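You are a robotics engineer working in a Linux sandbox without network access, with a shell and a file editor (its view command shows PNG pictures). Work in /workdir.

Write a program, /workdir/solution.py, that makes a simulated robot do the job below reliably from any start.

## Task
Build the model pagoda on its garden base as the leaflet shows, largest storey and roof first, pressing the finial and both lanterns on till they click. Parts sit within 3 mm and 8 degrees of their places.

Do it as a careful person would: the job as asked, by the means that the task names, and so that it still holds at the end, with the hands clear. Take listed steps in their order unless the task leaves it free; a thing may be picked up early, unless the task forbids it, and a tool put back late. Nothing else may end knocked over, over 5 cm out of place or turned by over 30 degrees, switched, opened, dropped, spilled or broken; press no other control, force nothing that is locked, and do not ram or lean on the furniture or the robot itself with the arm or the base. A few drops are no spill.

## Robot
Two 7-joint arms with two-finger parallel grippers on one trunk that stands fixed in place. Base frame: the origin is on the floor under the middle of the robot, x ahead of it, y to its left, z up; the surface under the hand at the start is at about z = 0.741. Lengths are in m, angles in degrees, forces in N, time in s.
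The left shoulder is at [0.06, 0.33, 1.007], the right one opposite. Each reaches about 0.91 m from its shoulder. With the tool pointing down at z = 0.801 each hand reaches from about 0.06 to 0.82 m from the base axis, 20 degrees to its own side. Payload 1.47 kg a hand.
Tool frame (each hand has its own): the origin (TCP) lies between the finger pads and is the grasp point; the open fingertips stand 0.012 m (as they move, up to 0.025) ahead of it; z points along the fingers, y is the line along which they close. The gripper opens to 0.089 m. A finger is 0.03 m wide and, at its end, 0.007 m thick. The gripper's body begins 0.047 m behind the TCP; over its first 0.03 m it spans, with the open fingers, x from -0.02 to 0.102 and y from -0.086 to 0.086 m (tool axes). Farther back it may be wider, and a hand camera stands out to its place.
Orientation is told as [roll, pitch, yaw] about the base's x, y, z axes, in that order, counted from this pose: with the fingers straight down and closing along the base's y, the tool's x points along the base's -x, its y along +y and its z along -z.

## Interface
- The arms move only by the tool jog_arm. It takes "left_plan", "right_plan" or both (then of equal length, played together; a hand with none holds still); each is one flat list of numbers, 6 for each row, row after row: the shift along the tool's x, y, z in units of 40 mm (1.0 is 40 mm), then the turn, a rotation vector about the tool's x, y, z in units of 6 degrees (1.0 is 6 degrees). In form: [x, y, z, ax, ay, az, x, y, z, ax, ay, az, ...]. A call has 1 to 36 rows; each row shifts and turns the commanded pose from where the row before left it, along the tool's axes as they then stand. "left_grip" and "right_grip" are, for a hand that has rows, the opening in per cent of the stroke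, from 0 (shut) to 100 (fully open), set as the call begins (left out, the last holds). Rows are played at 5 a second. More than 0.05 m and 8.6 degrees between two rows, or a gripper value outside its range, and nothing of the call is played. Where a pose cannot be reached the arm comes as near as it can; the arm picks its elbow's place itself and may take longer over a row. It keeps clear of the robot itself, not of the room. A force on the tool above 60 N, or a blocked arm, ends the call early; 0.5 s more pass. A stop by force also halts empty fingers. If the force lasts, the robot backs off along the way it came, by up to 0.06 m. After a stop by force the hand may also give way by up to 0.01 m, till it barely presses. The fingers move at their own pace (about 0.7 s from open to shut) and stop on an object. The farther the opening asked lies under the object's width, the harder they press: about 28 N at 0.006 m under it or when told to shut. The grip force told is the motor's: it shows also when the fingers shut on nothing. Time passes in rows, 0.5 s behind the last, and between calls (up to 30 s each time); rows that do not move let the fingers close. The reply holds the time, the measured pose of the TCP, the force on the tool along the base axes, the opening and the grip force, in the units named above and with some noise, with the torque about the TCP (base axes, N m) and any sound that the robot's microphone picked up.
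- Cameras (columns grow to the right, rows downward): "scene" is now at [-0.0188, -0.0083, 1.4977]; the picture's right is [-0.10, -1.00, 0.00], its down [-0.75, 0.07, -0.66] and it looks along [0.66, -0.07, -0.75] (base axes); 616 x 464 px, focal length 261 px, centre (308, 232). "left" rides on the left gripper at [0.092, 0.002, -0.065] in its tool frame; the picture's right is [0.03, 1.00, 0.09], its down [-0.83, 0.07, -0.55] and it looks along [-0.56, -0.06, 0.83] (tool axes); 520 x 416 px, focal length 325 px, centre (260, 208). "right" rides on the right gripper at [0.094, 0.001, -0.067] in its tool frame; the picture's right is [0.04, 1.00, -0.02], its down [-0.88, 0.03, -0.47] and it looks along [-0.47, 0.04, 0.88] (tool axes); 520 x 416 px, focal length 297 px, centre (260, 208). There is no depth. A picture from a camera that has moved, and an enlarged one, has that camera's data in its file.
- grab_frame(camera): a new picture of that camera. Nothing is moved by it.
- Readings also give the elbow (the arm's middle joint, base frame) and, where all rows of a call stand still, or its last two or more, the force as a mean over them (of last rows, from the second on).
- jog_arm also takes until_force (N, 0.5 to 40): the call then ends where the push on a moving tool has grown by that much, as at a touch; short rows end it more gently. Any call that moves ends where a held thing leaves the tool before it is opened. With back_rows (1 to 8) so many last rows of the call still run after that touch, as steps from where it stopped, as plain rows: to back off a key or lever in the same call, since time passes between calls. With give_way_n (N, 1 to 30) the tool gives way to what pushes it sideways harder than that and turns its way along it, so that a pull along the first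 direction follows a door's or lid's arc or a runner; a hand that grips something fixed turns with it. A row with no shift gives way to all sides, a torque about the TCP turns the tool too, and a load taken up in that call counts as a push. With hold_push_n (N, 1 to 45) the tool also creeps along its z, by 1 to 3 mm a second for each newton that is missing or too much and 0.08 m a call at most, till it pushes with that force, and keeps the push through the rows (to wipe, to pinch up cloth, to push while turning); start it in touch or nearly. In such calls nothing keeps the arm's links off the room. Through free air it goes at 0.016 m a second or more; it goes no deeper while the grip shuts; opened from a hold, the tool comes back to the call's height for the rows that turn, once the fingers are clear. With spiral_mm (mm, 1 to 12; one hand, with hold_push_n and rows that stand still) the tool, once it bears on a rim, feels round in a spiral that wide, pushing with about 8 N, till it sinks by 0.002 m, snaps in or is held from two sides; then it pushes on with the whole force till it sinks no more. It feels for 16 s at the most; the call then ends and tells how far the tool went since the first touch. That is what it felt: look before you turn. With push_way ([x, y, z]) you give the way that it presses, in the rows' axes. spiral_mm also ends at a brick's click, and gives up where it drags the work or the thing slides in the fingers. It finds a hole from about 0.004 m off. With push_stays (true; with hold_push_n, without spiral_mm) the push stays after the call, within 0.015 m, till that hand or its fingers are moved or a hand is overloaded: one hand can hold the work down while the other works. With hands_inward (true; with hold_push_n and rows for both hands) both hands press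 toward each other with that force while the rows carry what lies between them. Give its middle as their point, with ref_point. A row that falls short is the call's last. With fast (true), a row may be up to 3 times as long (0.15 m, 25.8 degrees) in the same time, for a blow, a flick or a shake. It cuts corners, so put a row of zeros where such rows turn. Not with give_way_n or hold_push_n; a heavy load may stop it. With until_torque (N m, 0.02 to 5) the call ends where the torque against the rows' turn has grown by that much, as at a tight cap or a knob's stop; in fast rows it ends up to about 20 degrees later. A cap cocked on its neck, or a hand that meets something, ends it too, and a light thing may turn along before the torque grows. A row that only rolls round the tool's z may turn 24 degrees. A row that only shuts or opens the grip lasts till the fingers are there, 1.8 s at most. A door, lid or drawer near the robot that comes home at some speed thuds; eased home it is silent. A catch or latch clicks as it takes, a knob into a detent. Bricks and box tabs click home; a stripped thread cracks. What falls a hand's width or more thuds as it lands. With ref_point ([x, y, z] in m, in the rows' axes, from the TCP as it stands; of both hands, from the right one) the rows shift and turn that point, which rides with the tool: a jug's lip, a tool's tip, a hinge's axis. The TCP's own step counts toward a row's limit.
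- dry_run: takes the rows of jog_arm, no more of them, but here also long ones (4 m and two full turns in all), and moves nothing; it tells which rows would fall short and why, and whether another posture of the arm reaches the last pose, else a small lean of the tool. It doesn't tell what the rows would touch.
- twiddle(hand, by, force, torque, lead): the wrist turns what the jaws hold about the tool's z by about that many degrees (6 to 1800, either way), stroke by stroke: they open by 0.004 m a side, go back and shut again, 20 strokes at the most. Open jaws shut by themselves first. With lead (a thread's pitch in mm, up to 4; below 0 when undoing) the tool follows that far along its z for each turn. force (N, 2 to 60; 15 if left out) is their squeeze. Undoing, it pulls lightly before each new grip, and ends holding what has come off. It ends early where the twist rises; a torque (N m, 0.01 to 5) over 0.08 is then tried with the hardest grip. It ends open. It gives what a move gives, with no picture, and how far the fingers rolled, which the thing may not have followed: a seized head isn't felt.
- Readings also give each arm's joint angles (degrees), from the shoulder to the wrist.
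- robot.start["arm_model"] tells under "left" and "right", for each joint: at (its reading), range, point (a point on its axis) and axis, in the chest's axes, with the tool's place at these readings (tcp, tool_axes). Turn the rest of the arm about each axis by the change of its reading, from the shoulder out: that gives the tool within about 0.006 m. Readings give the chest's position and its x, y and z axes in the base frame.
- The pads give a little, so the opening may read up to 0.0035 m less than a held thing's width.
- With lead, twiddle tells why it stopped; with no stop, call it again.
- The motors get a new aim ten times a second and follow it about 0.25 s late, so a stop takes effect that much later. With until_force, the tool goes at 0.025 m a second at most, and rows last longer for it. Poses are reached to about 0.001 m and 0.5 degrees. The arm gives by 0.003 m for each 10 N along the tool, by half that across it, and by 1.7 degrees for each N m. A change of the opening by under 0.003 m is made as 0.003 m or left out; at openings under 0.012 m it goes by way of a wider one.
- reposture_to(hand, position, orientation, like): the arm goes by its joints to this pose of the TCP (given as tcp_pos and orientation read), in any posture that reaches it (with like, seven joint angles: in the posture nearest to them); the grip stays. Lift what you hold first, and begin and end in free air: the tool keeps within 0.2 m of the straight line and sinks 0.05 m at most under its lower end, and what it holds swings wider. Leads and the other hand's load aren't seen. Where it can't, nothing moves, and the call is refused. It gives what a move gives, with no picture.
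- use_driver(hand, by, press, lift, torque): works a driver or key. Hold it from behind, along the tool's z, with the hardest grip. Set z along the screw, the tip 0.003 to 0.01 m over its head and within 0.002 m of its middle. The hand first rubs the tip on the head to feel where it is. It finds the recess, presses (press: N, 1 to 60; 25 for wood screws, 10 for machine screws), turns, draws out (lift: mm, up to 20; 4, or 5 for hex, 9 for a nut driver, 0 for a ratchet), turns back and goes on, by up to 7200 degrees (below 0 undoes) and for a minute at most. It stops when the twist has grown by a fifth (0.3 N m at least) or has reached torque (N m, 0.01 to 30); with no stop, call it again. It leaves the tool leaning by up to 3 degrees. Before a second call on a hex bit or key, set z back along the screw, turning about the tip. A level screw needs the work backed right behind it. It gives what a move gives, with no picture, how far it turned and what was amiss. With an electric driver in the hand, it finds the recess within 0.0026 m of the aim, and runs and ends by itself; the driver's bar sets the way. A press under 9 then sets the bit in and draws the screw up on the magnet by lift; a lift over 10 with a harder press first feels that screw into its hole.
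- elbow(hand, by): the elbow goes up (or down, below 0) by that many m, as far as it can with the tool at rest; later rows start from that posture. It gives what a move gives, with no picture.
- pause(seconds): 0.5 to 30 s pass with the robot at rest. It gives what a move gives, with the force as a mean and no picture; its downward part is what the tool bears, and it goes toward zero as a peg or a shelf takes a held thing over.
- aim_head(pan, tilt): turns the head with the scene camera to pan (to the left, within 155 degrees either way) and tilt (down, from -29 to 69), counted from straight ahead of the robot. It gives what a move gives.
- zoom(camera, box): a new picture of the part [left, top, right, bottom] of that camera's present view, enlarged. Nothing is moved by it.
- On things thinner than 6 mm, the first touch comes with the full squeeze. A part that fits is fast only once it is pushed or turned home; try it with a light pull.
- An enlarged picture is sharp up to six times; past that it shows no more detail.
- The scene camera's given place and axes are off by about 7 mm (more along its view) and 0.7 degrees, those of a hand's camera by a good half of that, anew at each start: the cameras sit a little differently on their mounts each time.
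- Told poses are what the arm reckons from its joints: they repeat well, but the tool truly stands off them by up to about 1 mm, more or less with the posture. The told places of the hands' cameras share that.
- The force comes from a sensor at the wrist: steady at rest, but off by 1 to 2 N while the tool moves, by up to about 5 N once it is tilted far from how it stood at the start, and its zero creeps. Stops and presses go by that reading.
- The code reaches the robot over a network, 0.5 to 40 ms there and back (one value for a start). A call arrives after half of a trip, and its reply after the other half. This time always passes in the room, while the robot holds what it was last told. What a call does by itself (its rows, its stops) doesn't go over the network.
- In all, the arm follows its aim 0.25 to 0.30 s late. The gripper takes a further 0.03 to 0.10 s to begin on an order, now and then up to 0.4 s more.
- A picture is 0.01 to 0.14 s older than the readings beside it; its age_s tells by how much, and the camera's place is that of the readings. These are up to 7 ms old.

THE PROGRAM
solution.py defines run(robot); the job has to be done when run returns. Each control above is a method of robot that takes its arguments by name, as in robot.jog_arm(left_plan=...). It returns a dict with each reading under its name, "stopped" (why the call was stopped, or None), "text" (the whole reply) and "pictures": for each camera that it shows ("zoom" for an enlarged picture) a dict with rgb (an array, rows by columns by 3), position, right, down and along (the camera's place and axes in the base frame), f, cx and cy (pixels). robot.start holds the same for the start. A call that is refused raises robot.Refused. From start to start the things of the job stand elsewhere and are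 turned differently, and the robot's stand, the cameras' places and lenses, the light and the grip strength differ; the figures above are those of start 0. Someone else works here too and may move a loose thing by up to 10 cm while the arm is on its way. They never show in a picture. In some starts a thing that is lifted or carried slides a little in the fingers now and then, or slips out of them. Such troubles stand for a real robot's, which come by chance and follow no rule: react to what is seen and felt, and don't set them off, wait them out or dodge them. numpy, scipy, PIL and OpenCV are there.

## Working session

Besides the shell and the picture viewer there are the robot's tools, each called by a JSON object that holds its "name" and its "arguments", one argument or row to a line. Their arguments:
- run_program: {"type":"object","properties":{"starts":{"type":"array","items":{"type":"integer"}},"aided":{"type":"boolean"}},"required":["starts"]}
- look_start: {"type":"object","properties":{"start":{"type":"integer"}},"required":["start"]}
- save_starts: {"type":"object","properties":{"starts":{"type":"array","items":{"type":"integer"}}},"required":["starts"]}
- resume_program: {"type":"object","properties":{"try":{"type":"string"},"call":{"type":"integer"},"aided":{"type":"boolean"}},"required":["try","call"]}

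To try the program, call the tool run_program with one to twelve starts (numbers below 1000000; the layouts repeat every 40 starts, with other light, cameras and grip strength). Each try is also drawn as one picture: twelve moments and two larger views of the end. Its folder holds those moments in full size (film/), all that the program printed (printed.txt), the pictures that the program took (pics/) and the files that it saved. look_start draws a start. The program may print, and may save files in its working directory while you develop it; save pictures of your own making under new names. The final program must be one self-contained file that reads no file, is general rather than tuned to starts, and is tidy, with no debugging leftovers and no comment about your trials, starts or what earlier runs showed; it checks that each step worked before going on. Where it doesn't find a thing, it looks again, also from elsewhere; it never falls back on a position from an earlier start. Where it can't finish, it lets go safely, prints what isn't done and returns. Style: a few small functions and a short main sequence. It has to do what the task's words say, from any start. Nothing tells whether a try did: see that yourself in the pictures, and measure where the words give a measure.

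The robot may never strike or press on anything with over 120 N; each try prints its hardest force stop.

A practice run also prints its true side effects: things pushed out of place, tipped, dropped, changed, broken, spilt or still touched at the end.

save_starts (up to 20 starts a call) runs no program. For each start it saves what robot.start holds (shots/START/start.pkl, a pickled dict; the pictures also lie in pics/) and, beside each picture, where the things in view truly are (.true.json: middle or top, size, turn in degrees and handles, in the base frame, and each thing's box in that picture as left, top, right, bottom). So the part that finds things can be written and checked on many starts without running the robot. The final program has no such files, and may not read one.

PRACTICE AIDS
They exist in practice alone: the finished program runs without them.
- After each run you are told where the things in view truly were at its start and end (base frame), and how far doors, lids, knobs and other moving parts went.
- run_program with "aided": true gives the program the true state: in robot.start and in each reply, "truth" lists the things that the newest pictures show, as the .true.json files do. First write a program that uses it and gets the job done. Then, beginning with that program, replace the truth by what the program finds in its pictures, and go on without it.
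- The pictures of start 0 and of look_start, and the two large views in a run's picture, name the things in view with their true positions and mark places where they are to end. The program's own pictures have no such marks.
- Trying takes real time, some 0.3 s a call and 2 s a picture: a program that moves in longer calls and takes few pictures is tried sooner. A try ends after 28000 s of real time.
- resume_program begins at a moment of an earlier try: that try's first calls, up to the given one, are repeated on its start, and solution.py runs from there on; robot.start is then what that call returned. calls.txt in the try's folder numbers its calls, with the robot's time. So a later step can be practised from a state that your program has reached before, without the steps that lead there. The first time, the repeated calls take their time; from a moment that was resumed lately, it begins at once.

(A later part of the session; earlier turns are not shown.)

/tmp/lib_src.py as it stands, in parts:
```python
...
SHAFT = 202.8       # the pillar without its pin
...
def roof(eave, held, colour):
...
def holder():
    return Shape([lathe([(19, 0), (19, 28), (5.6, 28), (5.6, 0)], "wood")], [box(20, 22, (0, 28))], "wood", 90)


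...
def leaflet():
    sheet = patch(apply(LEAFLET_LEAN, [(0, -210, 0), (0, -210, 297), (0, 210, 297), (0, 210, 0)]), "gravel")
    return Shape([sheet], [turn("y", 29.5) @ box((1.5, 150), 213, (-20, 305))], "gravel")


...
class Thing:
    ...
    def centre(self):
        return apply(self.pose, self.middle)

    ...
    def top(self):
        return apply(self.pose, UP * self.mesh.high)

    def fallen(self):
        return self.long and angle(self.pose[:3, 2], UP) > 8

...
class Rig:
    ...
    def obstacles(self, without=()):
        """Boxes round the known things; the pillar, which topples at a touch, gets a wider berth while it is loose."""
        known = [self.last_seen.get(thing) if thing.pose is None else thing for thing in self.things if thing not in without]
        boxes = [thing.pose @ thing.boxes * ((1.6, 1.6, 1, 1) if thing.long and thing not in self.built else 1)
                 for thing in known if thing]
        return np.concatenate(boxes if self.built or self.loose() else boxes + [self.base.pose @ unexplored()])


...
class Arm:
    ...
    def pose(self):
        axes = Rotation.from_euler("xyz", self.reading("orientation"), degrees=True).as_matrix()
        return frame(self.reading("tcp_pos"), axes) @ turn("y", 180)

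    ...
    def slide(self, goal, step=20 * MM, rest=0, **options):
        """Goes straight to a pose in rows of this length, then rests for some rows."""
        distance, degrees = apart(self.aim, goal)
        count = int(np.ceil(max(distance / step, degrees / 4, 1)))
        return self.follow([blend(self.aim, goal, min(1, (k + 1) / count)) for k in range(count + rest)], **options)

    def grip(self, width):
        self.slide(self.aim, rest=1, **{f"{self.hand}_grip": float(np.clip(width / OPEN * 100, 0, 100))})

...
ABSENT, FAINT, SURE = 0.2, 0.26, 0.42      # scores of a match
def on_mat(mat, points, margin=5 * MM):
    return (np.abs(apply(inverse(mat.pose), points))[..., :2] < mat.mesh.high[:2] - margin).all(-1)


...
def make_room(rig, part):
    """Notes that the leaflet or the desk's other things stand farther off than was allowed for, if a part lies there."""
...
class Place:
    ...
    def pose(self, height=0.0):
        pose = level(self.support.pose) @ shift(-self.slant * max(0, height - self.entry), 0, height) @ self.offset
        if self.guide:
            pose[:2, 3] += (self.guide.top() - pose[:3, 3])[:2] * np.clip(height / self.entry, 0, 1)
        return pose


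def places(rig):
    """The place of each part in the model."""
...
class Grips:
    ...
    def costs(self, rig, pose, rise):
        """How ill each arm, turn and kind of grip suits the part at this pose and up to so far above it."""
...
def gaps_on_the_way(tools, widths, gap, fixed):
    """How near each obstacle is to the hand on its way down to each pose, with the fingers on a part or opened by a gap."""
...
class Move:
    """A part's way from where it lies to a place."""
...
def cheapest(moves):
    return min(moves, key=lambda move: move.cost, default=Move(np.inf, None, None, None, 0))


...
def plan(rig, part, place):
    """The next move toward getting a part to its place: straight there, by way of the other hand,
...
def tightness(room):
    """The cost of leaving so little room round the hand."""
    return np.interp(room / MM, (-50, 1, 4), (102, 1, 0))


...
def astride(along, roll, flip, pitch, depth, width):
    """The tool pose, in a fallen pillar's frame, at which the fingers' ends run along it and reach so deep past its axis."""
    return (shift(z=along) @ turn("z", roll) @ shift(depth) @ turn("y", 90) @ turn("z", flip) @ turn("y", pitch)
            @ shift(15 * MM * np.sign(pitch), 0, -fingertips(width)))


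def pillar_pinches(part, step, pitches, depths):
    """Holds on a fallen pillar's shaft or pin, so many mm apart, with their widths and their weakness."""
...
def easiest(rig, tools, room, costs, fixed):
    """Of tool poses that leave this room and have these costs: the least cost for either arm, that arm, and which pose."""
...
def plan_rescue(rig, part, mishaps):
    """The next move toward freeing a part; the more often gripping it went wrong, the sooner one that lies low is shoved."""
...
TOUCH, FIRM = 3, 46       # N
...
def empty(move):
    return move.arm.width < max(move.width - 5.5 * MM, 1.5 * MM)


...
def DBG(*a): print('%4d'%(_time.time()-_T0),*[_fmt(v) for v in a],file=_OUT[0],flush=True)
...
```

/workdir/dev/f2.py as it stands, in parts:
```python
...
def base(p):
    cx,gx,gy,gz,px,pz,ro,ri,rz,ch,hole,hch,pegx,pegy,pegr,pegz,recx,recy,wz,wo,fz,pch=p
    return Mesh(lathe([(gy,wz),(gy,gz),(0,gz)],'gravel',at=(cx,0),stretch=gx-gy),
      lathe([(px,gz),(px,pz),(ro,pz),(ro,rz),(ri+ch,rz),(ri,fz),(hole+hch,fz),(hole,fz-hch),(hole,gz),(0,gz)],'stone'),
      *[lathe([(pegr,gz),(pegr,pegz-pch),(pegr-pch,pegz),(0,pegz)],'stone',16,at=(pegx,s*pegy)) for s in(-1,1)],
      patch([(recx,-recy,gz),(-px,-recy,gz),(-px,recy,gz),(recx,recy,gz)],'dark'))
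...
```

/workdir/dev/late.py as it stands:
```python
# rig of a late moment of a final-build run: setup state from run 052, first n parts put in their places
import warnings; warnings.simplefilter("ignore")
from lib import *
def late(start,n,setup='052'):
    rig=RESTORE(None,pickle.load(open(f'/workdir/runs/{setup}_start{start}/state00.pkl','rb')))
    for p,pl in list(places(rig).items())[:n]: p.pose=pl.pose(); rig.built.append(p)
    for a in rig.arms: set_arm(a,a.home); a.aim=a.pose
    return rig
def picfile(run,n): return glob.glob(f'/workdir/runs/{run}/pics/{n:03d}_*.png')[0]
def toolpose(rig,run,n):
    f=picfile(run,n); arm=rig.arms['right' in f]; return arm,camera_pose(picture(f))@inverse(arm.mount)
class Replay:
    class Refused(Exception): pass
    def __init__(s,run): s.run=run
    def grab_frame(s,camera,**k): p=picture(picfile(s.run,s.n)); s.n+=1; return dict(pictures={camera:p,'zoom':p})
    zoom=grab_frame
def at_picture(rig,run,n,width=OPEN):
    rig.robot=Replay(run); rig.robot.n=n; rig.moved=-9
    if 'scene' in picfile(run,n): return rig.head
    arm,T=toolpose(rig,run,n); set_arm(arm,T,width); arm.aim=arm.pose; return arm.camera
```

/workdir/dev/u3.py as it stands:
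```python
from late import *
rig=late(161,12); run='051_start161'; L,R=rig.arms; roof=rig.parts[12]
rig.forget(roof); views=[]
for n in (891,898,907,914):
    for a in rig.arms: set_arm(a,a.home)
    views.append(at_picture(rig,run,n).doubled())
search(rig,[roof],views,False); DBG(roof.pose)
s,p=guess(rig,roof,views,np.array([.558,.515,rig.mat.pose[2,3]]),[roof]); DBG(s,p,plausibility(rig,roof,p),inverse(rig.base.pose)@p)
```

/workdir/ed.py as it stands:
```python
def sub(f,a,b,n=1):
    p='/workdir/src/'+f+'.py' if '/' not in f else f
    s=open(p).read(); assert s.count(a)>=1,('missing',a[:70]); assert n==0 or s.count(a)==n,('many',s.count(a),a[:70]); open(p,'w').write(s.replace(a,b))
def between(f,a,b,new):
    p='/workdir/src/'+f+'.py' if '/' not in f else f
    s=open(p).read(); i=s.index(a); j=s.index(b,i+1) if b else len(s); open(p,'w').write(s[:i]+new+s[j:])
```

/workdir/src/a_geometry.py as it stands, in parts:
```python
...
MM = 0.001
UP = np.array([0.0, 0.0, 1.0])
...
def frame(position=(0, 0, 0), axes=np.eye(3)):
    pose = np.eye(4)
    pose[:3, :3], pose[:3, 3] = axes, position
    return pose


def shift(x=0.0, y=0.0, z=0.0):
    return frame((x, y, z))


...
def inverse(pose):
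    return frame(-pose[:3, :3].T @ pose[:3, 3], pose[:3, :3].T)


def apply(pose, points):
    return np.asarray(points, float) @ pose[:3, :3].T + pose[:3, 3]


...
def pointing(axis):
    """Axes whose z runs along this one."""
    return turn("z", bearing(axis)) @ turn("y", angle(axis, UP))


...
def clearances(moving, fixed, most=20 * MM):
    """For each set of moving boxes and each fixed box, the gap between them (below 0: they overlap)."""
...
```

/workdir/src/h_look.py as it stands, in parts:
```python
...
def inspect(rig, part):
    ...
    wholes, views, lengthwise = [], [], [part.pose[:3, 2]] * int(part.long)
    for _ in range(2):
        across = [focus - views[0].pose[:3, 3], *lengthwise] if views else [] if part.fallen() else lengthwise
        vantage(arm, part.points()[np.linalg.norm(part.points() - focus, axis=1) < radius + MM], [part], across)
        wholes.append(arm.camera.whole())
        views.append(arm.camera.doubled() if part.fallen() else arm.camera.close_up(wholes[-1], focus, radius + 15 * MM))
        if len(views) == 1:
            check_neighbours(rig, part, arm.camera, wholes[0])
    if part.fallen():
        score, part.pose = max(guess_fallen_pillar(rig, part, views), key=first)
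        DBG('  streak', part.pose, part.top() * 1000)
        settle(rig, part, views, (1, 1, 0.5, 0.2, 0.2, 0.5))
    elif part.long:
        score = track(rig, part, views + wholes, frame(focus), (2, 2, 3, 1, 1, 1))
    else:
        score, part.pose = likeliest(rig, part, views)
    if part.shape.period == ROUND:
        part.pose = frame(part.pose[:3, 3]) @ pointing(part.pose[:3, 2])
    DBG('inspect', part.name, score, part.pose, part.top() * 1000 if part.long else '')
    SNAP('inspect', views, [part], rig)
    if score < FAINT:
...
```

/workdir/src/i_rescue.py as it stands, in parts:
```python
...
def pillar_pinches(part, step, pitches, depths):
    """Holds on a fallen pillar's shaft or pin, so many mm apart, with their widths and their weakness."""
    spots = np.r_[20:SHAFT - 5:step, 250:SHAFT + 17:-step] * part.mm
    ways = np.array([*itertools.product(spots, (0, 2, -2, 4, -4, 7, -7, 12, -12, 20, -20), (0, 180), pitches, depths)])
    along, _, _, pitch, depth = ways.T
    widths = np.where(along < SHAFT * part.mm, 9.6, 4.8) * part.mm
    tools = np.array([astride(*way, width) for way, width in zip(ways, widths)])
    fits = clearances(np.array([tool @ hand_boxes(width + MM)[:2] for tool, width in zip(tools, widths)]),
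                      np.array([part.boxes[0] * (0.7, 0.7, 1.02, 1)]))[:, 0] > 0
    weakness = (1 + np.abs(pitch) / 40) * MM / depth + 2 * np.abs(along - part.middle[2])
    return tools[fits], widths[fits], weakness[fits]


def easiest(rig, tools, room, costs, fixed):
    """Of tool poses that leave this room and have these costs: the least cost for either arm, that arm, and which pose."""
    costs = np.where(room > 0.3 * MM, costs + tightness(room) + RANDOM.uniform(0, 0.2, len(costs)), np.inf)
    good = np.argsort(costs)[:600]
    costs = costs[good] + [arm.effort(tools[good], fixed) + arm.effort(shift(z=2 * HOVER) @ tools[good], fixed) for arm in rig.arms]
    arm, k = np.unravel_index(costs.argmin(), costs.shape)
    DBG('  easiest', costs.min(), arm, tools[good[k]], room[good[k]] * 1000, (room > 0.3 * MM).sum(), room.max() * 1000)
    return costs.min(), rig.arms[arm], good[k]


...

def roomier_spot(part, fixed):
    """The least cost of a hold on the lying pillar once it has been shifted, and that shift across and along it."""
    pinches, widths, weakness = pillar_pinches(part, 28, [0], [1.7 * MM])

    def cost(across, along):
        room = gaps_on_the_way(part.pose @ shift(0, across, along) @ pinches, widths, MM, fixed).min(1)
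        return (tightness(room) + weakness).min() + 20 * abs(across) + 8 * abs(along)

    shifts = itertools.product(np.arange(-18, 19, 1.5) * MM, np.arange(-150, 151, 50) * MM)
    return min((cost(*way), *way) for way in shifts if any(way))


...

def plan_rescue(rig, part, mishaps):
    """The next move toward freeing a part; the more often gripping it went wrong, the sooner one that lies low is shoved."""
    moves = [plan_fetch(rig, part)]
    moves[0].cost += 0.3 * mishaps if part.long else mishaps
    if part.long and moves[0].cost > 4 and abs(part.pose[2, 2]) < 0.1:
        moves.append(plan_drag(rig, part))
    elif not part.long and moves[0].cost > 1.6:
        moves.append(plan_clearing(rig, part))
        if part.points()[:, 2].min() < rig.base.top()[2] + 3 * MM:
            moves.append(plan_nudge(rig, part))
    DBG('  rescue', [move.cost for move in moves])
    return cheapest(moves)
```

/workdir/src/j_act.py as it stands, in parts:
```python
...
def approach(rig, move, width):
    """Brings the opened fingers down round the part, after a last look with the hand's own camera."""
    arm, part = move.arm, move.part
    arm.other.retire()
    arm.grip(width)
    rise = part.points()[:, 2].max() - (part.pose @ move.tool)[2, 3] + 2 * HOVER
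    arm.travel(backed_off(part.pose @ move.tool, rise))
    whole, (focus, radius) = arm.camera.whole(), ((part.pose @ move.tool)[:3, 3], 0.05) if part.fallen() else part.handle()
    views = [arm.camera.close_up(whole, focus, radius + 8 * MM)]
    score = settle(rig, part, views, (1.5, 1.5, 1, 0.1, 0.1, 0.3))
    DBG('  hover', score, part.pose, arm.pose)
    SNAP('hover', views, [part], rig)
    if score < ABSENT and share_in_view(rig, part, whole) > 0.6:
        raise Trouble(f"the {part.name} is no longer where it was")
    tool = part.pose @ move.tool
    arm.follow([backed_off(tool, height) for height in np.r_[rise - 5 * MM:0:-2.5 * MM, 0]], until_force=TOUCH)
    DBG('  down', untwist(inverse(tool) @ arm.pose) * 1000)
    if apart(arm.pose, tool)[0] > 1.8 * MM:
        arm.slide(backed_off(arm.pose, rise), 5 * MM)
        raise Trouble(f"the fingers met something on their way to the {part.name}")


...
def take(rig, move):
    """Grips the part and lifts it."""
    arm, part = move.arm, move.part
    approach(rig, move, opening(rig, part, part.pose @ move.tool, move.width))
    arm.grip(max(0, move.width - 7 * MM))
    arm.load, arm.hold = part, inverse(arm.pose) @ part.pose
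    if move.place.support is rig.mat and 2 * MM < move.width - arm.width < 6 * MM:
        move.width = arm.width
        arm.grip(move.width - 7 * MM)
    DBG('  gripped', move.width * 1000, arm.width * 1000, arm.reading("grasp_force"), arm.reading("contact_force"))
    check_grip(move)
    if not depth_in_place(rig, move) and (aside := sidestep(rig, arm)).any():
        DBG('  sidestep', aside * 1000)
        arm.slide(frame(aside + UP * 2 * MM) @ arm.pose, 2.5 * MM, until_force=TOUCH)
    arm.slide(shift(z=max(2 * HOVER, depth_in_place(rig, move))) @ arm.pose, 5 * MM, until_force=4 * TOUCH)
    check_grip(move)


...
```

View /workdir/pics/q2.png

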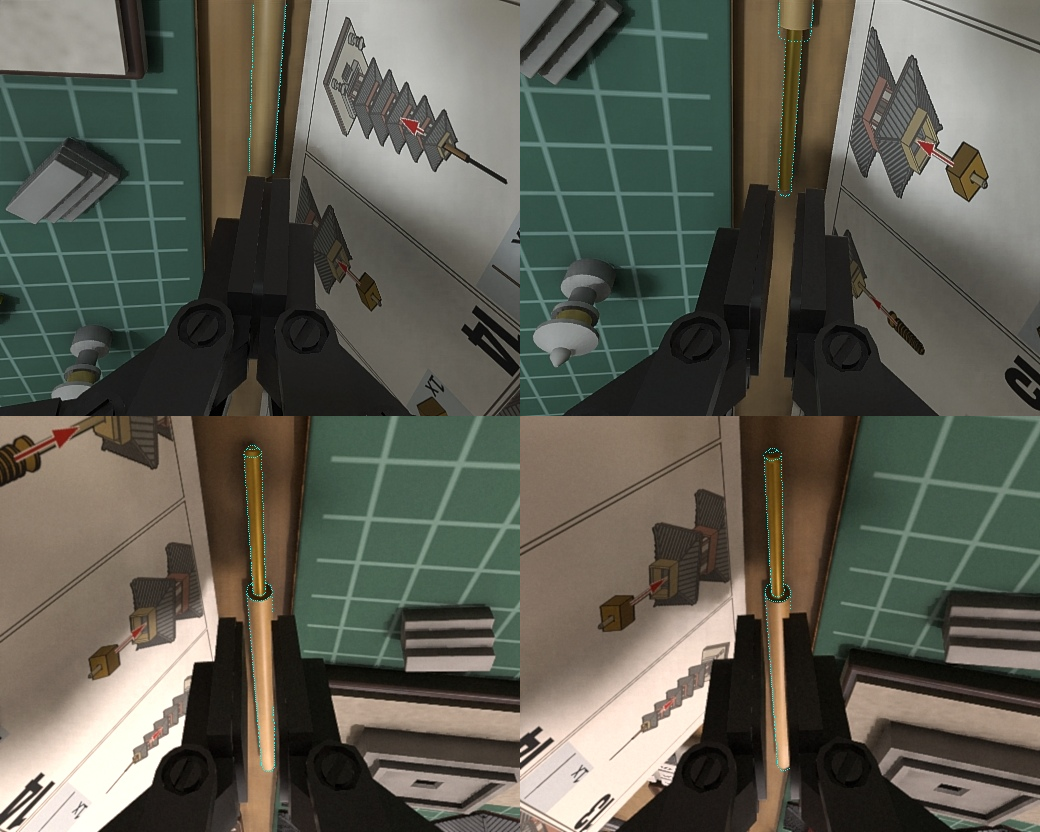

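```bash
cd /workdir && cat > /tmp/e.py <<'EOF'
from ed import *
between('i_rescue','def roomier_spot','def plan_rescue','''def best_drag(rig, part, fixed, across, along):
    """How the fingertips can bear on the lying pillar and take it so far: a little apart, they draw it along;
    shut, they roll it aside, and it rolls on a little."""
    radius, rolled = part.mesh.high[0], 0.85 * across
    width, leads = (radius, [0]) if along else (0, [-0.35, 6 * MM / abs(rolled) - 1])
    ways = np.array([*itertools.product(np.arange(4, SHAFT, 10) * part.mm, range(-30, 31, 5), (0, 180), (0, 15, -15), leads)])
    starts = np.array([astride(*way[:4], -np.sqrt(radius ** 2 - width ** 2 / 4), width) for way in ways])
    unrolled = starts[:, :3, 1] * np.sign(starts[:, 1, 1, None]) * rolled
    starts[:, :3, 3] += ways[:, 4:] * unrolled
    tools, strokes = part.pose @ starts, (unrolled + (0, rolled, along)) @ part.pose[:3, :3].T
    room = np.full(len(tools), np.inf)
    for share in (0, 1, 0.5):
        moved = (np.array([frame(share * stroke - UP * MM) for stroke in strokes]) @ tools)[room > 0]
        room[room > 0] = np.minimum(room[room > 0], gaps_on_the_way(moved, width, 0, fixed).min(1))
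    cost, arm, k = easiest(rig, tools, room, np.abs(ways - (0.17, 0, 0, 0, -0.35)) @ (4, 0.03, 0, 0.02, 0.3), fixed)
    return Move(0.2 * cost, part, arm, shift(-2 * MM) @ starts[k], width, push=strokes[k])


def plan_drag(rig, part):
    """The best of a few drags that take the lying pillar to a spot where it can be held, or at least nearer to one."""
    fixed, (pinches, widths, weakness) = rig.obstacles([part]), pillar_pinches(part, 28, [0], [1.7 * MM])
    shifts = np.array([way for way in itertools.product(range(-16, 17, 2), range(-200, 201, 50)) if any(way)]) * MM
    rooms = np.array([gaps_on_the_way(part.pose @ shift(0, *way) @ pinches, widths, MM, fixed).min(1) for way in shifts])
    holds, moves = (tightness(rooms) + weakness).min(1) + np.abs(shifts) @ (10, 2), []

    def outlook(way):
        left = np.abs(shifts - way)
        return 2 + (holds + (left > MM).sum(1) + left @ (50, 8)).min()

    ways = [way for way in shifts if not way.all() and np.all(np.abs(way) < (9 * MM, 0.11))]
    for way in sorted(ways, key=outlook):
        if outlook(way) + 0.2 < min(cheapest(moves).cost, 12):
            moves.append(best_drag(rig, part, fixed, *way))
            moves[-1].cost += outlook(way)
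            DBG('  drag plan', way * 1000, outlook(way), moves[-1].cost)
    return cheapest(moves)


''')
sub('i_rescue','''    DBG('  easiest', costs.min(), arm, tools[good[k]], room[good[k]] * 1000, (room > 0.3 * MM).sum(), room.max() * 1000)
''','')
sub('i_rescue','np.r_[20:SHAFT - 5:step, 250:SHAFT + 17:-step]','np.r_[10:SHAFT - 5:step, 252:SHAFT + 17:-step]')
sub('j_act','''    if score < ABSENT and share_in_view''','''    if score < (ABSENT / 3 if part.fallen() else ABSENT) and share_in_view''')
sub('j_act','''    arm.grip(max(0, move.width - 7 * MM))
    arm.load, arm.hold = part, inverse(arm.pose) @ part.pose
    if move.place.support is rig.mat and 2 * MM < move.width - arm.width < 6 * MM:''','''    if part.fallen():
        arm.slide(arm.aim @ shift(z=1.5 * MM), 0.3 * MM, until_force=TOUCH)
    arm.grip(max(0, move.width - 7 * MM))
    arm.load, arm.hold = part, inverse(arm.pose) @ part.pose
    if move.place.support is rig.mat and arm.width < move.width - 2 * MM and not empty(move):''')
EOF
PYTHONPATH=. python3 /tmp/e.py; grep -n -A25 "^def clearances" src/*.py | cut -d- -f3- ; cat > dev/q3.py <<'EOF'
from late import *
C=[(162,(762.5,231,746.3),(793.3,-37.5,746.3)),(162,(759.2,230,746.3),(795.8,-37.5,746.3)),(156,(757.4,114,751.3),(785.2,-151.4,751.2)),(156,(759,114.6,751.2),(781.8,-151.5,751.2)),(158,(690,96,744),(711.5,-162.7,744)),(158,(681.7,98,743.6),(703.8,-160.4,743.6)),(162,(756.3,231.5,746.3),(787.2,-37,746.3))]
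for k in map(int,sys.argv[1:]):
    s,a,b=C[k]; rig=late(s,13); P=rig.parts[13]; a,b=np.array([a,b])*MM; P.pose=frame(a)@pointing(b-a); make_room(rig,P); B=inverse(rig.base.pose)
    DBG('##',k,s,apply(B,a)*1000,apply(B,b)*1000,'lane',(B@rig.leaflet.pose)[0,3]*1000-74*P.mm/MM)
    m=plan_rescue(rig,P,1); DBG('   ->',m.cost,*((m.arm.hand,m.width*1000,B@P.pose@m.tool,m.push*1000 if m.push is not None else '') if m.arm else ()))
EOF
cd dev; (timeout 550 python3 q3.py 0 1 2 > /tmp/a.txt 2>&1 &  timeout 550 python3 q3.py 3 4 5 6 > /tmp/b.txt 2>&1; wait); cat /tmp/a.txt /tmp/b.txt | cut -c1-170
```

```text
src/a_geometry.py:164:def clearances(moving, fixed, most=20 * MM):
    """For each set of moving boxes and each fixed box, the gap between them (below 0: they overlap)."""
    if len(moving) > 200:
        return np.concatenate([clearances(half, fixed, most) for half in np.array_split(moving, 2)])
    offsets = moving[:, :, None, :3, 3] - fixed[:, :3, 3]
    spans = np.abs(moving[..., :3, :3]).sum(-1)[:, :, None] + np.abs(fixed[:, :3, :3]).sum(-1)
    k, a, b = np.nonzero((np.abs(offsets) - spans < most).all(-1))
    edges = np.concatenate([moving[k, a, :3, :3], fixed[b, :3, :3]], 2)
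    ways = unit(edges.transpose(0, 2, 1))
    ways = np.concatenate([ways, unit(np.cross(ways[:, :3, None], ways[:, None, 3:]).reshape(-1, 9, 3) + 1e-9)], 1)
    gaps = np.abs(ways @ offsets[k, a, b, :, None])[..., 0] - np.abs(ways @ edges).sum(2)
    result = np.full((len(moving), len(fixed)), most)
    np.minimum.at(result, (k, b), gaps.max(1))
    return result
   0 ## 0 162 [90.53 120.71 -2.22] [91.89 -149.55 -2.24] lane 25.677
  10   drag plan [-4.00 0.00] 6.034 inf
  11   drag plan [-2.00 0.00] 6.065 6.624
  11   rescue [inf 6.62]
  11    -> 6.624 left 0 <77.6 98.1 29.2 y83.8 t151.1> [-3.22 -0.37 -0.72]
  11 ## 1 162 [87.14 120.07 -2.22] [94.38 -149.82 -2.24] lane 25.677
  22   drag plan [-6.00 0.00] 5.835 6.524
  23   drag plan [-4.00 0.00] 6.085 6.565
  23   rescue [inf 6.52]
  23    -> 6.524 left 0 <84.1 105.6 28.7 y-88.5 t175.0> [-10.09 -1.38 -0.44]
  23 ## 2 156 [83.92 110.19 -2.20] [101.29 -156.10 -2.32] lane 28.314
  32   drag plan [-8.00 0.00] 6.265 7.094
  33   drag plan [0.00 -50.00] 6.387 inf
  34   drag plan [-6.00 0.00] 6.581 7.285
  35   drag plan [0.00 50.00] 6.808 inf
  35   rescue [inf 7.09]
  35    -> 7.094 left 0 <82.7 97.8 31.8 y92.4 t164.2> [-13.50 -1.41 -0.59]
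   0 ## 3 156 [85.54 110.72 -2.30] [97.89 -156.07 -2.32] lane 26.749
   9   drag plan [-6.00 0.00] 6.268 inf
  10   drag plan [-8.00 0.00] 6.289 inf
  10   drag plan [0.00 -50.00] 6.979 inf
  11   drag plan [-2.00 0.00] 7.092 7.744
  12   drag plan [0.00 100.00] 7.357 inf
  13   drag plan [-4.00 0.00] 7.367 8.234
  13   rescue [inf 7.74]
  13    -> 7.744 left 0 <83.9 98.4 31.7 y-88.7 t164.2> [-3.38 -0.29 -0.15]
  13 ## 4 158 [92.67 85.75 -2.39] [97.18 -173.80 -2.46] lane 30.682
  23   drag plan [-6.00 0.00] 4.301 4.529
  23   rescue [inf 4.53]
  23    -> 4.529 right 0 <92.0 -96.8 31.3 y-86.3 t162.0> [-10.09 -0.84 -0.89]
  23 ## 5 158 [84.52 88.29 -2.79] [89.65 -171.00 -2.86] lane 30.682
  28   rescue [3.29]
  28    -> 3.285 right 4.719 <86.0 -151.9 23.5 y89.3 t163.5> 
  28 ## 6 162 [84.42 121.88 -2.22] [85.89 -148.39 -2.24] lane 25.677
  38   drag plan [2.00 0.00] 5.977 6.676
  40   drag plan [4.00 0.00] 6.085 6.783
  40   rescue [inf 6.68]
  40    -> 6.676 left 0 <72.1 109.5 29.8 y82.7 t146.8> [3.15 0.36 0.85]
```

```bash
cd /workdir && cat > dev/q5.py <<'EOF'
from late import *
# kinematic rehearsal of lane rescue: (start, foot xy, tip xy) in base frame
C=[(162,(84,-130),(86,140)),(162,(92,-60),(83,210)),(156,(82,-200),(90,66)),(158,(80,20),(95,280)),(156,(83,300),(90,34)),(162,(97,-100),(82,-370)),(161,(79,-120),(79,140)),(161,(95,130),(95,-130))]
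for k in map(int,sys.argv[1:]):
    s,a,b=C[k]; rig=late(s,13); P=rig.parts[13]; a,b=apply(rig.base.pose,np.array([(*a,-2.4),(*b,-2.4)])*MM); P.pose=frame(a)@pointing(b-a); B=inverse(rig.base.pose)
    DBG('##',k,C[k],'lane',(B@rig.leaflet.pose)[0,3]*1000-74*P.mm/MM)
    for step in range(6):
        make_room(rig,P); m=plan_rescue(rig,P,0); DBG('   ->',m.cost,*((m.arm.hand,m.width*1000,B@P.pose@m.tool,B[:3,:3]@m.push*1000 if m.push is not None else 'FETCH') if m.arm else ()))
        if m.push is None or np.isinf(m.cost): break
        P.pose=frame(m.push*(1,1,0)*(1 if m.width else .6))@P.pose
EOF
cd dev; (timeout 550 python3 q5.py 0 1 2 6 > /tmp/a.txt 2>&1 &  timeout 550 python3 q5.py 3 4 5 7 > /tmp/b.txt 2>&1; wait); cat /tmp/a.txt /tmp/b.txt | grep -v -e 'drag plan' -e rescue | cut -c1-170
```

```text
   0 ## 0 [162 [84 -130] [86 140]] lane 25.677
  11    -> 8.686 right 0 <75.5 -117.6 30.7 y-85.2 t155.2> [6.59 -0.05 1.16]
  23    -> 8.736 right 0 <76.6 -97.1 29.6 y-85.2 t155.2> [3.30 -0.02 0.58]
  33    -> 7.931 right 4.868 <79.3 -97.2 29.5 y-85.2 t155.2> [-0.74 -100.00 -0.00]
  44    -> 7.096 right 4.868 <78.9 -146.0 29.5 y94.8 t155.2> [-0.74 -100.00 -0.00]
  54    -> 5.376 right 4.868 <81.4 -164.0 30.3 y93.5 t158.9> [-0.74 -100.00 -0.00]
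  66    -> 3.705 right 4.868 <81.5 -261.9 27.4 y89.6 t165.0> [-0.37 -50.00 -0.00]
  66 ## 1 [162 [92 -60] [83 210]] lane 25.677
  78    -> 9.215 left 0 <82.8 138.6 28.7 y-88.1 t180.0> [-6.80 -0.23 -0.00]
  88    -> 7.912 left 4.868 <81.6 130.4 31.4 y-88.1 t165.0> [1.67 -49.97 -0.00]
  98    -> 8.068 right 4.868 <78.3 -98.2 29.5 y-82.9 t155.2> [1.67 -49.97 -0.00]
 110    -> 7.901 right 4.868 <82.6 -148.1 30.3 y-84.1 t158.9> [-1.67 49.97 0.00]
 120    -> 8.086 right 4.868 <78.3 -98.2 29.5 y-82.9 t155.2> [1.67 -49.97 -0.00]
 133    -> 7.916 right 4.868 <79.6 -138.0 29.5 y-82.9 t155.2> [-1.67 49.97 0.00]
 133 ## 2 [156 [82 -200] [90 66]] lane 26.749
 143    -> 7.128 right 0 <82.1 -114.9 28.6 y-91.7 t170.0> [6.75 -0.20 0.59]
 153    -> 4.212 right 9.716 <86.1 -92.8 23.5 y90.1 t163.5> FETCH
 153 ## 6 [161 [79 -120] [79 140]] lane 31.920
 164    -> 5.525 right 0 <76.6 -106.3 28.5 y90.0 t180.0> [13.60 -0.00 -0.00]
 169    -> 2.720 right 9.386 <85.5 -102.4 21.3 y90.0 t176.0> FETCH
   0 ## 3 [158 [80 20] [95 280]] lane 30.682
   9    -> 8.959 left 0 <84.5 84.4 31.5 y-93.3 t165.0> [-13.58 0.78 -0.01]
  19    -> 6.036 left 4.719 <79.5 251.3 24.0 y-105.1 t133.8> FETCH
  19 ## 4 [156 [83 300] [90 34]] lane 26.749
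  27    -> 8.716 left 0 <85.2 245.4 28.6 y-88.5 t180.0> [-13.60 -0.36 -0.00]
  35    -> 7.625 left 4.808 <77.3 204.7 28.3 y-88.5 t180.0> [2.63 -99.97 -0.00]
  44    -> 5.722 left 4.808 <77.6 195.8 28.3 y-88.5 t180.0> [2.63 -99.97 -0.00]
  56    -> 4.221 right 4.858 <83.4 -147.1 23.3 y93.4 t163.5> FETCH
  56 ## 5 [162 [97 -100] [82 -370]] lane 25.677
  66    -> 4.010 right 4.868 <84.6 -126.1 29.5 y-87.9 t155.2> [-5.55 -99.85 -0.00]
  71    -> 3.672 right 4.919 <72.2 -457.4 20.6 y-93.2 t168.0> FETCH
  71 ## 7 [161 [95 130] [95 -130]] lane 31.920
  76    -> 3.333 right 4.693 <89.5 -108.2 23.6 y-86.8 t160.9> FETCH
```

```bash
cd /workdir && cat > /tmp/e.py <<'EOF'
from ed import *
sub('i_rescue','range(-200, 201, 50)','range(-480, 481, 60)')
sub('i_rescue','(tightness(rooms) + weakness).min(1) + np.abs(shifts) @ (10, 2), []','(tightness(rooms) + 5 * (rooms < 0) + weakness).min(1) + np.abs(shifts) @ (10, 1), []')
sub('i_rescue','(9 * MM, 0.11)','(9 * MM, 0.13)')
sub('i_rescue','left @ (50, 8)','left @ (50, 7)')
sub('i_rescue','cheapest(moves).cost, 12)','cheapest(moves).cost, 14)')
EOF
PYTHONPATH=. python3 /tmp/e.py; sed -i 's/range(6)/range(8)/' dev/q5.py
cd dev; (timeout 550 python3 q5.py 0 1 > /tmp/a.txt 2>&1 &  timeout 550 python3 q5.py 3 4 2 > /tmp/b.txt 2>&1; wait); cat /tmp/a.txt /tmp/b.txt | grep -v -e 'drag plan' -e rescue | cut -c1-170
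```

```text
   0 ## 0 [162 [84 -130] [86 140]] lane 25.677
  23    -> 8.315 right 0 <77.2 -107.4 31.3 y-85.2 t155.2> [3.30 -0.02 0.58]
  46    -> 8.278 right 0 <77.6 -107.4 30.7 y-85.2 t155.2> [6.59 -0.05 1.16]
  61    -> 7.479 right 4.868 <79.2 -107.5 29.5 y-85.2 t155.2> [-0.89 -120.00 -0.00]
  75    -> 6.427 right 4.868 <79.2 -114.8 29.5 y-85.2 t155.2> [-0.89 -120.00 -0.00]
  89    -> 4.386 right 4.868 <81.6 -253.2 27.4 y89.6 t165.0> [-0.89 -120.00 -0.00]
 106    -> 3.613 right 4.868 <81.1 -311.7 27.4 y89.6 t165.0> [-0.89 -120.00 -0.00]
 123    -> 3.273 right 0 <79.4 -462.4 27.5 y-90.4 t165.0> [3.34 -0.02 0.44]
 140    -> 3.279 right 0 <80.2 -462.4 27.2 y-90.4 t165.0> [10.03 -0.07 1.32]
 140 ## 1 [162 [92 -60] [83 210]] lane 25.677
 158    -> 8.178 left 0 <84.5 138.7 28.7 y-88.1 t180.0> [-10.19 -0.34 -0.00]
 172    -> 7.903 left 4.868 <79.5 130.4 31.4 y-88.1 t165.0> [2.00 -59.97 -0.00]
 194    -> 7.694 left 0 <82.1 70.3 31.7 y-88.1 t165.0> [-3.40 -0.11 -0.00]
 215    -> 7.659 left 0 <80.1 70.2 31.7 y-88.1 t165.0> [-3.40 -0.11 -0.00]
 237    -> 7.685 left 0 <76.9 70.1 31.7 y-88.1 t165.0> [3.40 0.11 0.00]
 258    -> 7.645 left 0 <80.1 70.2 31.7 y-88.1 t165.0> [-3.40 -0.11 -0.00]
 280    -> 7.656 left 0 <76.9 70.1 31.7 y-88.1 t165.0> [3.40 0.11 0.00]
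 301    -> 7.665 left 0 <80.1 70.2 31.7 y-88.1 t165.0> [-3.40 -0.11 -0.00]
   0 ## 3 [158 [80 20] [95 280]] lane 30.682
  20    -> 8.379 left 4.671 <77.4 163.7 29.3 y81.5 t155.2> [-3.46 -59.90 -0.00]
  41    -> 7.892 left 0 <84.7 91.6 28.5 y-93.3 t180.0> [-3.39 0.20 -0.00]
  61    -> 7.857 left 0 <84.4 121.2 28.5 y-93.3 t180.0> [-3.39 0.20 -0.00]
  73    -> 7.725 left 4.671 <82.4 132.8 31.2 y-93.3 t165.0> [-3.46 -59.90 -0.00]
  86    -> 6.982 right 4.671 <69.7 -87.5 31.2 y86.7 t165.0> [-6.91 -119.80 -0.00]
  99    -> 5.808 right 4.671 <68.5 -107.5 28.1 y86.7 t180.0> [-6.91 -119.80 -0.00]
 111    -> 3.853 right 4.671 <66.2 -148.7 28.1 y86.7 t180.0> [-6.91 -119.80 -0.00]
 115    -> 1.923 right 9.439 <48.8 -449.2 20.5 y-93.3 t180.0> FETCH
 115 ## 4 [156 [83 300] [90 34]] lane 26.749
 127    -> 8.119 left 0 <84.7 265.6 28.6 y-88.5 t180.0> [-13.60 -0.36 -0.00]
 138    -> 7.611 left 4.808 <76.5 235.0 28.3 y-88.5 t180.0> [3.16 -119.96 -0.00]
 150    -> 6.178 left 4.808 <78.1 175.8 28.3 y-88.5 t180.0> [1.58 -59.98 -0.00]
 171    -> 7.484 left 0 <80.5 107.6 31.7 y-88.5 t165.0> [-3.40 -0.09 -0.00]
 185    -> 6.124 left 0 <77.3 107.5 31.7 y-88.5 t165.0> [3.40 0.09 0.00]
 206    -> 7.512 left 0 <80.5 107.6 31.7 y-88.5 t165.0> [-3.40 -0.09 -0.00]
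 219    -> 6.142 left 0 <77.3 107.5 31.7 y-88.5 t165.0> [3.40 0.09 0.00]
 240    -> 7.497 left 0 <80.5 107.6 31.7 y-88.5 t165.0> [-3.40 -0.09 -0.00]
 240 ## 2 [156 [82 -200] [90 66]] lane 26.749
 262    -> 6.965 right 0 <81.5 -116.8 31.6 y-89.1 t162.0> [6.75 -0.20 0.59]
 275    -> 4.184 right 9.716 <86.1 -92.8 23.5 y90.1 t163.5> FETCH
```

```bash
cd /workdir/dev && cat >> u3.py <<'EOF'
roof.pose=p; make_room(rig,roof); DBG([b[:3,3]*1000 for b in rig.desk.boxes-np.array(rig.desk.shape.boxes)])
m=plan(rig,roof,places(rig)[roof]); DBG(m.cost); m=plan_rescue(rig,roof,1); DBG(m.cost,m.push)
EOF
timeout 500 python3 u3.py 2>&1 | grep -v via | cut -c1-260 | tail -22
```

```text
   1   seek [646.11 469.32 741.52] [roof 5 <606.1 468.0 751.8 y94.7 t173.0>] [0.06]
   2   seek [553.18 491.41 741.74] [roof 5 <557.7 515.3 736.4 y17.5 t0.3>] [0.39]
   3   seek [590.34 502.67 741.75] [roof 5 <557.9 515.8 735.6 y17.5 t0.3>] [0.37]
   3   seek [528.49 521.38 741.75] [roof 5 <557.5 514.7 737.4 y17.6 t0.3>] [0.37]
   4   seek [634.41 665.11 741.82] [roof 5 <613.0 646.1 760.9 y173.1 t178.1>] [0.11]
   4   seek [565.47 534.64 741.76] [roof 5 <557.5 514.8 737.3 y17.6 t0.3>] [0.37]
   5   seek [506.55 611.81 741.80] [roof 5 <535.3 602.2 761.9 y-16.3 t179.3>] [0.09]
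   6   seek [365.62 547.34 741.76] [roof 5 <346.2 585.2 761.4 y96.5 t177.9>] [0.10]
   6 <557.7 515.3 736.4 y17.5 t0.3>
   6 0.486 <557.7 515.3 736.4 y17.5 t0.3> 1.000 <-16.4 495.4 -5.3 y12.6 t0.3>
   6 [[0.00 0.00 0.00] [0.00 0.00 0.00] [0.00 0.00 0.00] [0.00 0.00 0.00] [0.00 0.00 0.00] [54.21 0.00 0.00] [0.00 35.67 0.00] [0.00 0.00 0.00] [0.00 0.00 0.00] [0.00 0.00 0.00]]
   7   plan roof 5 4.616 [4.32 inf] [0.85 0.92]
   7 4.616
  10   trial 0.806 room 2.359 29.448
  13   trial 0.159 room 4.009 29.411
  22   trial inf room -17.265 [-49.13 18.00]
  33   trial 3.192 room 1.742 [-105.20 27.00]
  33   rescue [1.84 inf 3.19]
  33 1.844 None
```

```bash
cd /workdir && cat > /tmp/e.py <<'EOF'
from ed import *
between('i_rescue','def plan_drag','def plan_rescue','''def plan_drag(rig, part):
    """How to roll the lying pillar to where it can be held; where the gap is too narrow for that,
    how to draw it along toward the open desk beyond the holder."""
    fixed, (pinches, widths, weakness) = rig.obstacles([part]), pillar_pinches(part, 14, [0], [1.7 * MM])

    def hold_cost(across):
        room = gaps_on_the_way(part.pose @ shift(y=across) @ pinches, widths, MM, fixed).min(1)
        return (tightness(room) + weakness).min() + 0.5 * bool(across) + 20 * abs(across)

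    across = min(np.arange(-16, 17) * MM, key=hold_cost)
    along = 0.12 * np.sign(part.pose[:3, 2] @ (rig.holder.pose - rig.base.pose)[:3, 3])
    ways = [(1.5 + 1.5 * hold_cost(across) + MM / most, np.clip(across, -most, most), 0)
            for most in (2 * MM, 4 * MM, 8 * MM) if across]
    ahead = clearances(np.array([part.pose @ shift(z=along) @ part.boxes]), rig.obstacles([part, rig.desk, rig.mat, rig.leaflet]))
    ways += [(5, 0, along)] * bool(ahead.min() > 0 and on_mat(rig.mat, part.centre(), -0.04))
    DBG('  drag plan', hold_cost(across), across * 1000, ahead.min() * 1000)
    return cheapest(best_drag(rig, part, fixed, *way) for way in ways)


''')
sub('i_rescue','def best_drag(rig, part, fixed, across, along):','def best_drag(rig, part, fixed, outlook, across, along):')
sub('i_rescue','Move(0.2 * cost, part','Move(outlook + 0.2 * cost, part')
sub('i_rescue','0.3 * mishaps if','0.6 * mishaps if')
EOF
PYTHONPATH=. python3 /tmp/e.py; python3 - <<'EOF'
s=open('/workdir/dev/q5.py').read()
s+='''        E=apply(B,np.array([P.pose[:3,3],P.top()])); lo=74*P.mm+4.8*MM; hi=(B@rig.leaflet.pose)[0,3]-5*MM
        E[:,0]=E[:,0].clip(lo,hi); a,b=apply(rig.base.pose,E); P.pose=frame(a)@pointing(b-a)
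'''
open('/workdir/dev/q5.py','w').write(s)
EOF
cd dev; (timeout 550 python3 q5.py 0 1 5 6 > /tmp/a.txt 2>&1 &  timeout 550 python3 q5.py 3 4 2 7 > /tmp/b.txt 2>&1; wait); cat /tmp/a.txt /tmp/b.txt | grep -v -e rescue | cut -c1-170
```

```text
   0 ## 0 [162 [84 -130] [86 140]] lane 25.677
   7   drag plan 5.474 -5.000 17.729
  11    -> 10.501 right 0 <74.8 -107.4 30.4 y-85.2 t155.2> [8.24 -0.06 1.45]
  19   drag plan 4.874 0.000 20.000
  19    -> 5.723 right 4.868 <78.3 -97.2 29.5 y-85.2 t155.2> [-0.89 -120.00 -0.00]
  26   drag plan 4.703 0.000 20.000
  27    -> 5.577 right 4.868 <80.5 -155.8 30.3 y-86.5 t158.9> [-0.89 -120.00 -0.00]
  34   drag plan 3.776 2.000 8.261
  41    -> 5.553 right 4.868 <80.5 -163.1 30.3 y93.5 t158.9> [-0.89 -120.00 -0.00]
  48   drag plan 1.357 0.000 8.261
  49    -> 4.263 right 9.837 <81.5 -463.3 20.9 y-90.4 t168.0> FETCH
  49 ## 1 [162 [92 -60] [83 210]] lane 25.677
  56   drag plan 8.001 -2.000 20.000
  60    -> 14.067 left 0 <77.4 109.7 30.5 y87.9 t158.9> [3.34 0.11 0.44]
  67   drag plan 7.472 0.000 20.000
  68    -> inf left 9.837 <93.7 -49.7 21.4 y-88.1 t180.0> FETCH
  68 ## 5 [162 [97 -100] [82 -370]] lane 25.677
  75   drag plan 4.947 4.000 -0.197
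  80    -> 5.348 right 9.837 <84.7 -215.7 25.0 y-86.3 t147.9> FETCH
  81 ## 6 [161 [79 -120] [79 140]] lane 31.920
  88   drag plan 3.467 -7.000 15.354
  92    -> 5.568 right 4.644 <79.0 -106.3 28.2 y90.0 t180.0> [-0.00 -120.00 -0.00]
  99   drag plan 3.152 -7.000 19.265
 105    -> 5.449 right 4.644 <79.0 -109.0 28.2 y90.0 t180.0> [-0.00 -120.00 0.00]
 111   drag plan 2.285 -6.000 19.265
 118    -> 5.294 right 0 <77.2 -199.7 28.6 y90.0 t180.0> [10.20 -0.00 -0.00]
 124    -> 2.580 right 4.693 <83.3 -136.8 23.6 y91.1 t164.5> FETCH
   0 ## 3 [158 [80 20] [95 280]] lane 30.682
   6   drag plan 5.771 9.000 10.896
  10    -> 10.688 left 0 <85.1 94.2 31.5 y-93.3 t165.0> [-13.58 0.78 -0.01]
  16   drag plan 5.118 2.000 10.388
  21    -> 5.569 left 4.671 <83.3 183.3 31.2 y87.9 t165.0> [-4.28 -119.92 -0.00]
  28   drag plan 3.622 -9.000 14.151
  32    -> 5.625 right 4.671 <80.9 -67.8 31.1 y87.6 t164.2> [-2.30 -119.98 -0.00]
  39   drag plan 3.449 -8.000 17.470
  44    -> 5.441 right 4.671 <80.6 -166.4 28.0 y89.4 t175.0> [-1.24 -119.99 -0.00]
  50   drag plan 2.360 -6.000 17.126
  56    -> 5.395 right 4.671 <80.7 -217.5 28.0 y89.7 t175.0> [-0.66 -120.00 -0.00]
  61    -> 1.886 right 9.439 <77.6 -449.6 20.6 y-90.2 t180.0> FETCH
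  61 ## 4 [156 [83 300] [90 34]] lane 26.749
  66   drag plan 8.989 -14.000 20.000
  71    -> 15.497 left 0 <84.4 275.7 28.6 y-88.5 t180.0> [-13.60 -0.36 -0.00]
  76   drag plan 8.869 -8.000 15.678
  82    -> 5.482 left 4.808 <80.4 214.8 28.3 y-89.5 t180.0> [0.98 -120.00 -0.00]
  88   drag plan 8.973 -9.000 15.761
  93    -> 15.557 left 0 <83.2 157.4 31.7 y-89.5 t165.0> [-13.60 -0.11 -0.00]
  99   drag plan 8.934 -7.000 13.808
 104    -> 15.508 left 0 <81.8 147.2 31.7 y-90.0 t165.0> [-11.90 -0.00 -0.00]
 110   drag plan 8.934 -7.000 13.808
 115    -> 15.498 left 0 <81.8 157.3 31.7 y-90.0 t165.0> [-11.90 0.00 -0.00]
 121   drag plan 8.935 -7.000 13.808
 126    -> 15.513 left 0 <79.6 127.0 31.7 y-90.0 t165.0> [-11.90 -0.00 -0.00]
 132   drag plan 8.936 -7.000 13.808
 137    -> 15.500 left 0 <81.8 157.3 31.7 y-90.0 t165.0> [-11.90 -0.00 -0.00]
 143   drag plan 8.936 -7.000 13.808
 147    -> 15.505 left 0 <81.8 157.3 31.7 y-90.0 t165.0> [-11.90 -0.00 -0.00]
 147 ## 2 [156 [82 -200] [90 66]] lane 26.749
 153   drag plan 5.279 -3.000 20.000
 158    -> 9.917 right 0 <80.4 -114.9 28.5 y-91.7 t165.0> [5.01 -0.15 0.66]
 164   drag plan 4.719 0.000 20.000
 165    -> inf left 9.716 <85.3 -190.0 21.4 y-91.7 t180.0> FETCH
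 165 ## 7 [161 [95 130] [95 -130]] lane 31.920
 170    -> 3.321 right 4.693 <89.5 -92.6 23.6 y-86.8 t160.9> FETCH
```

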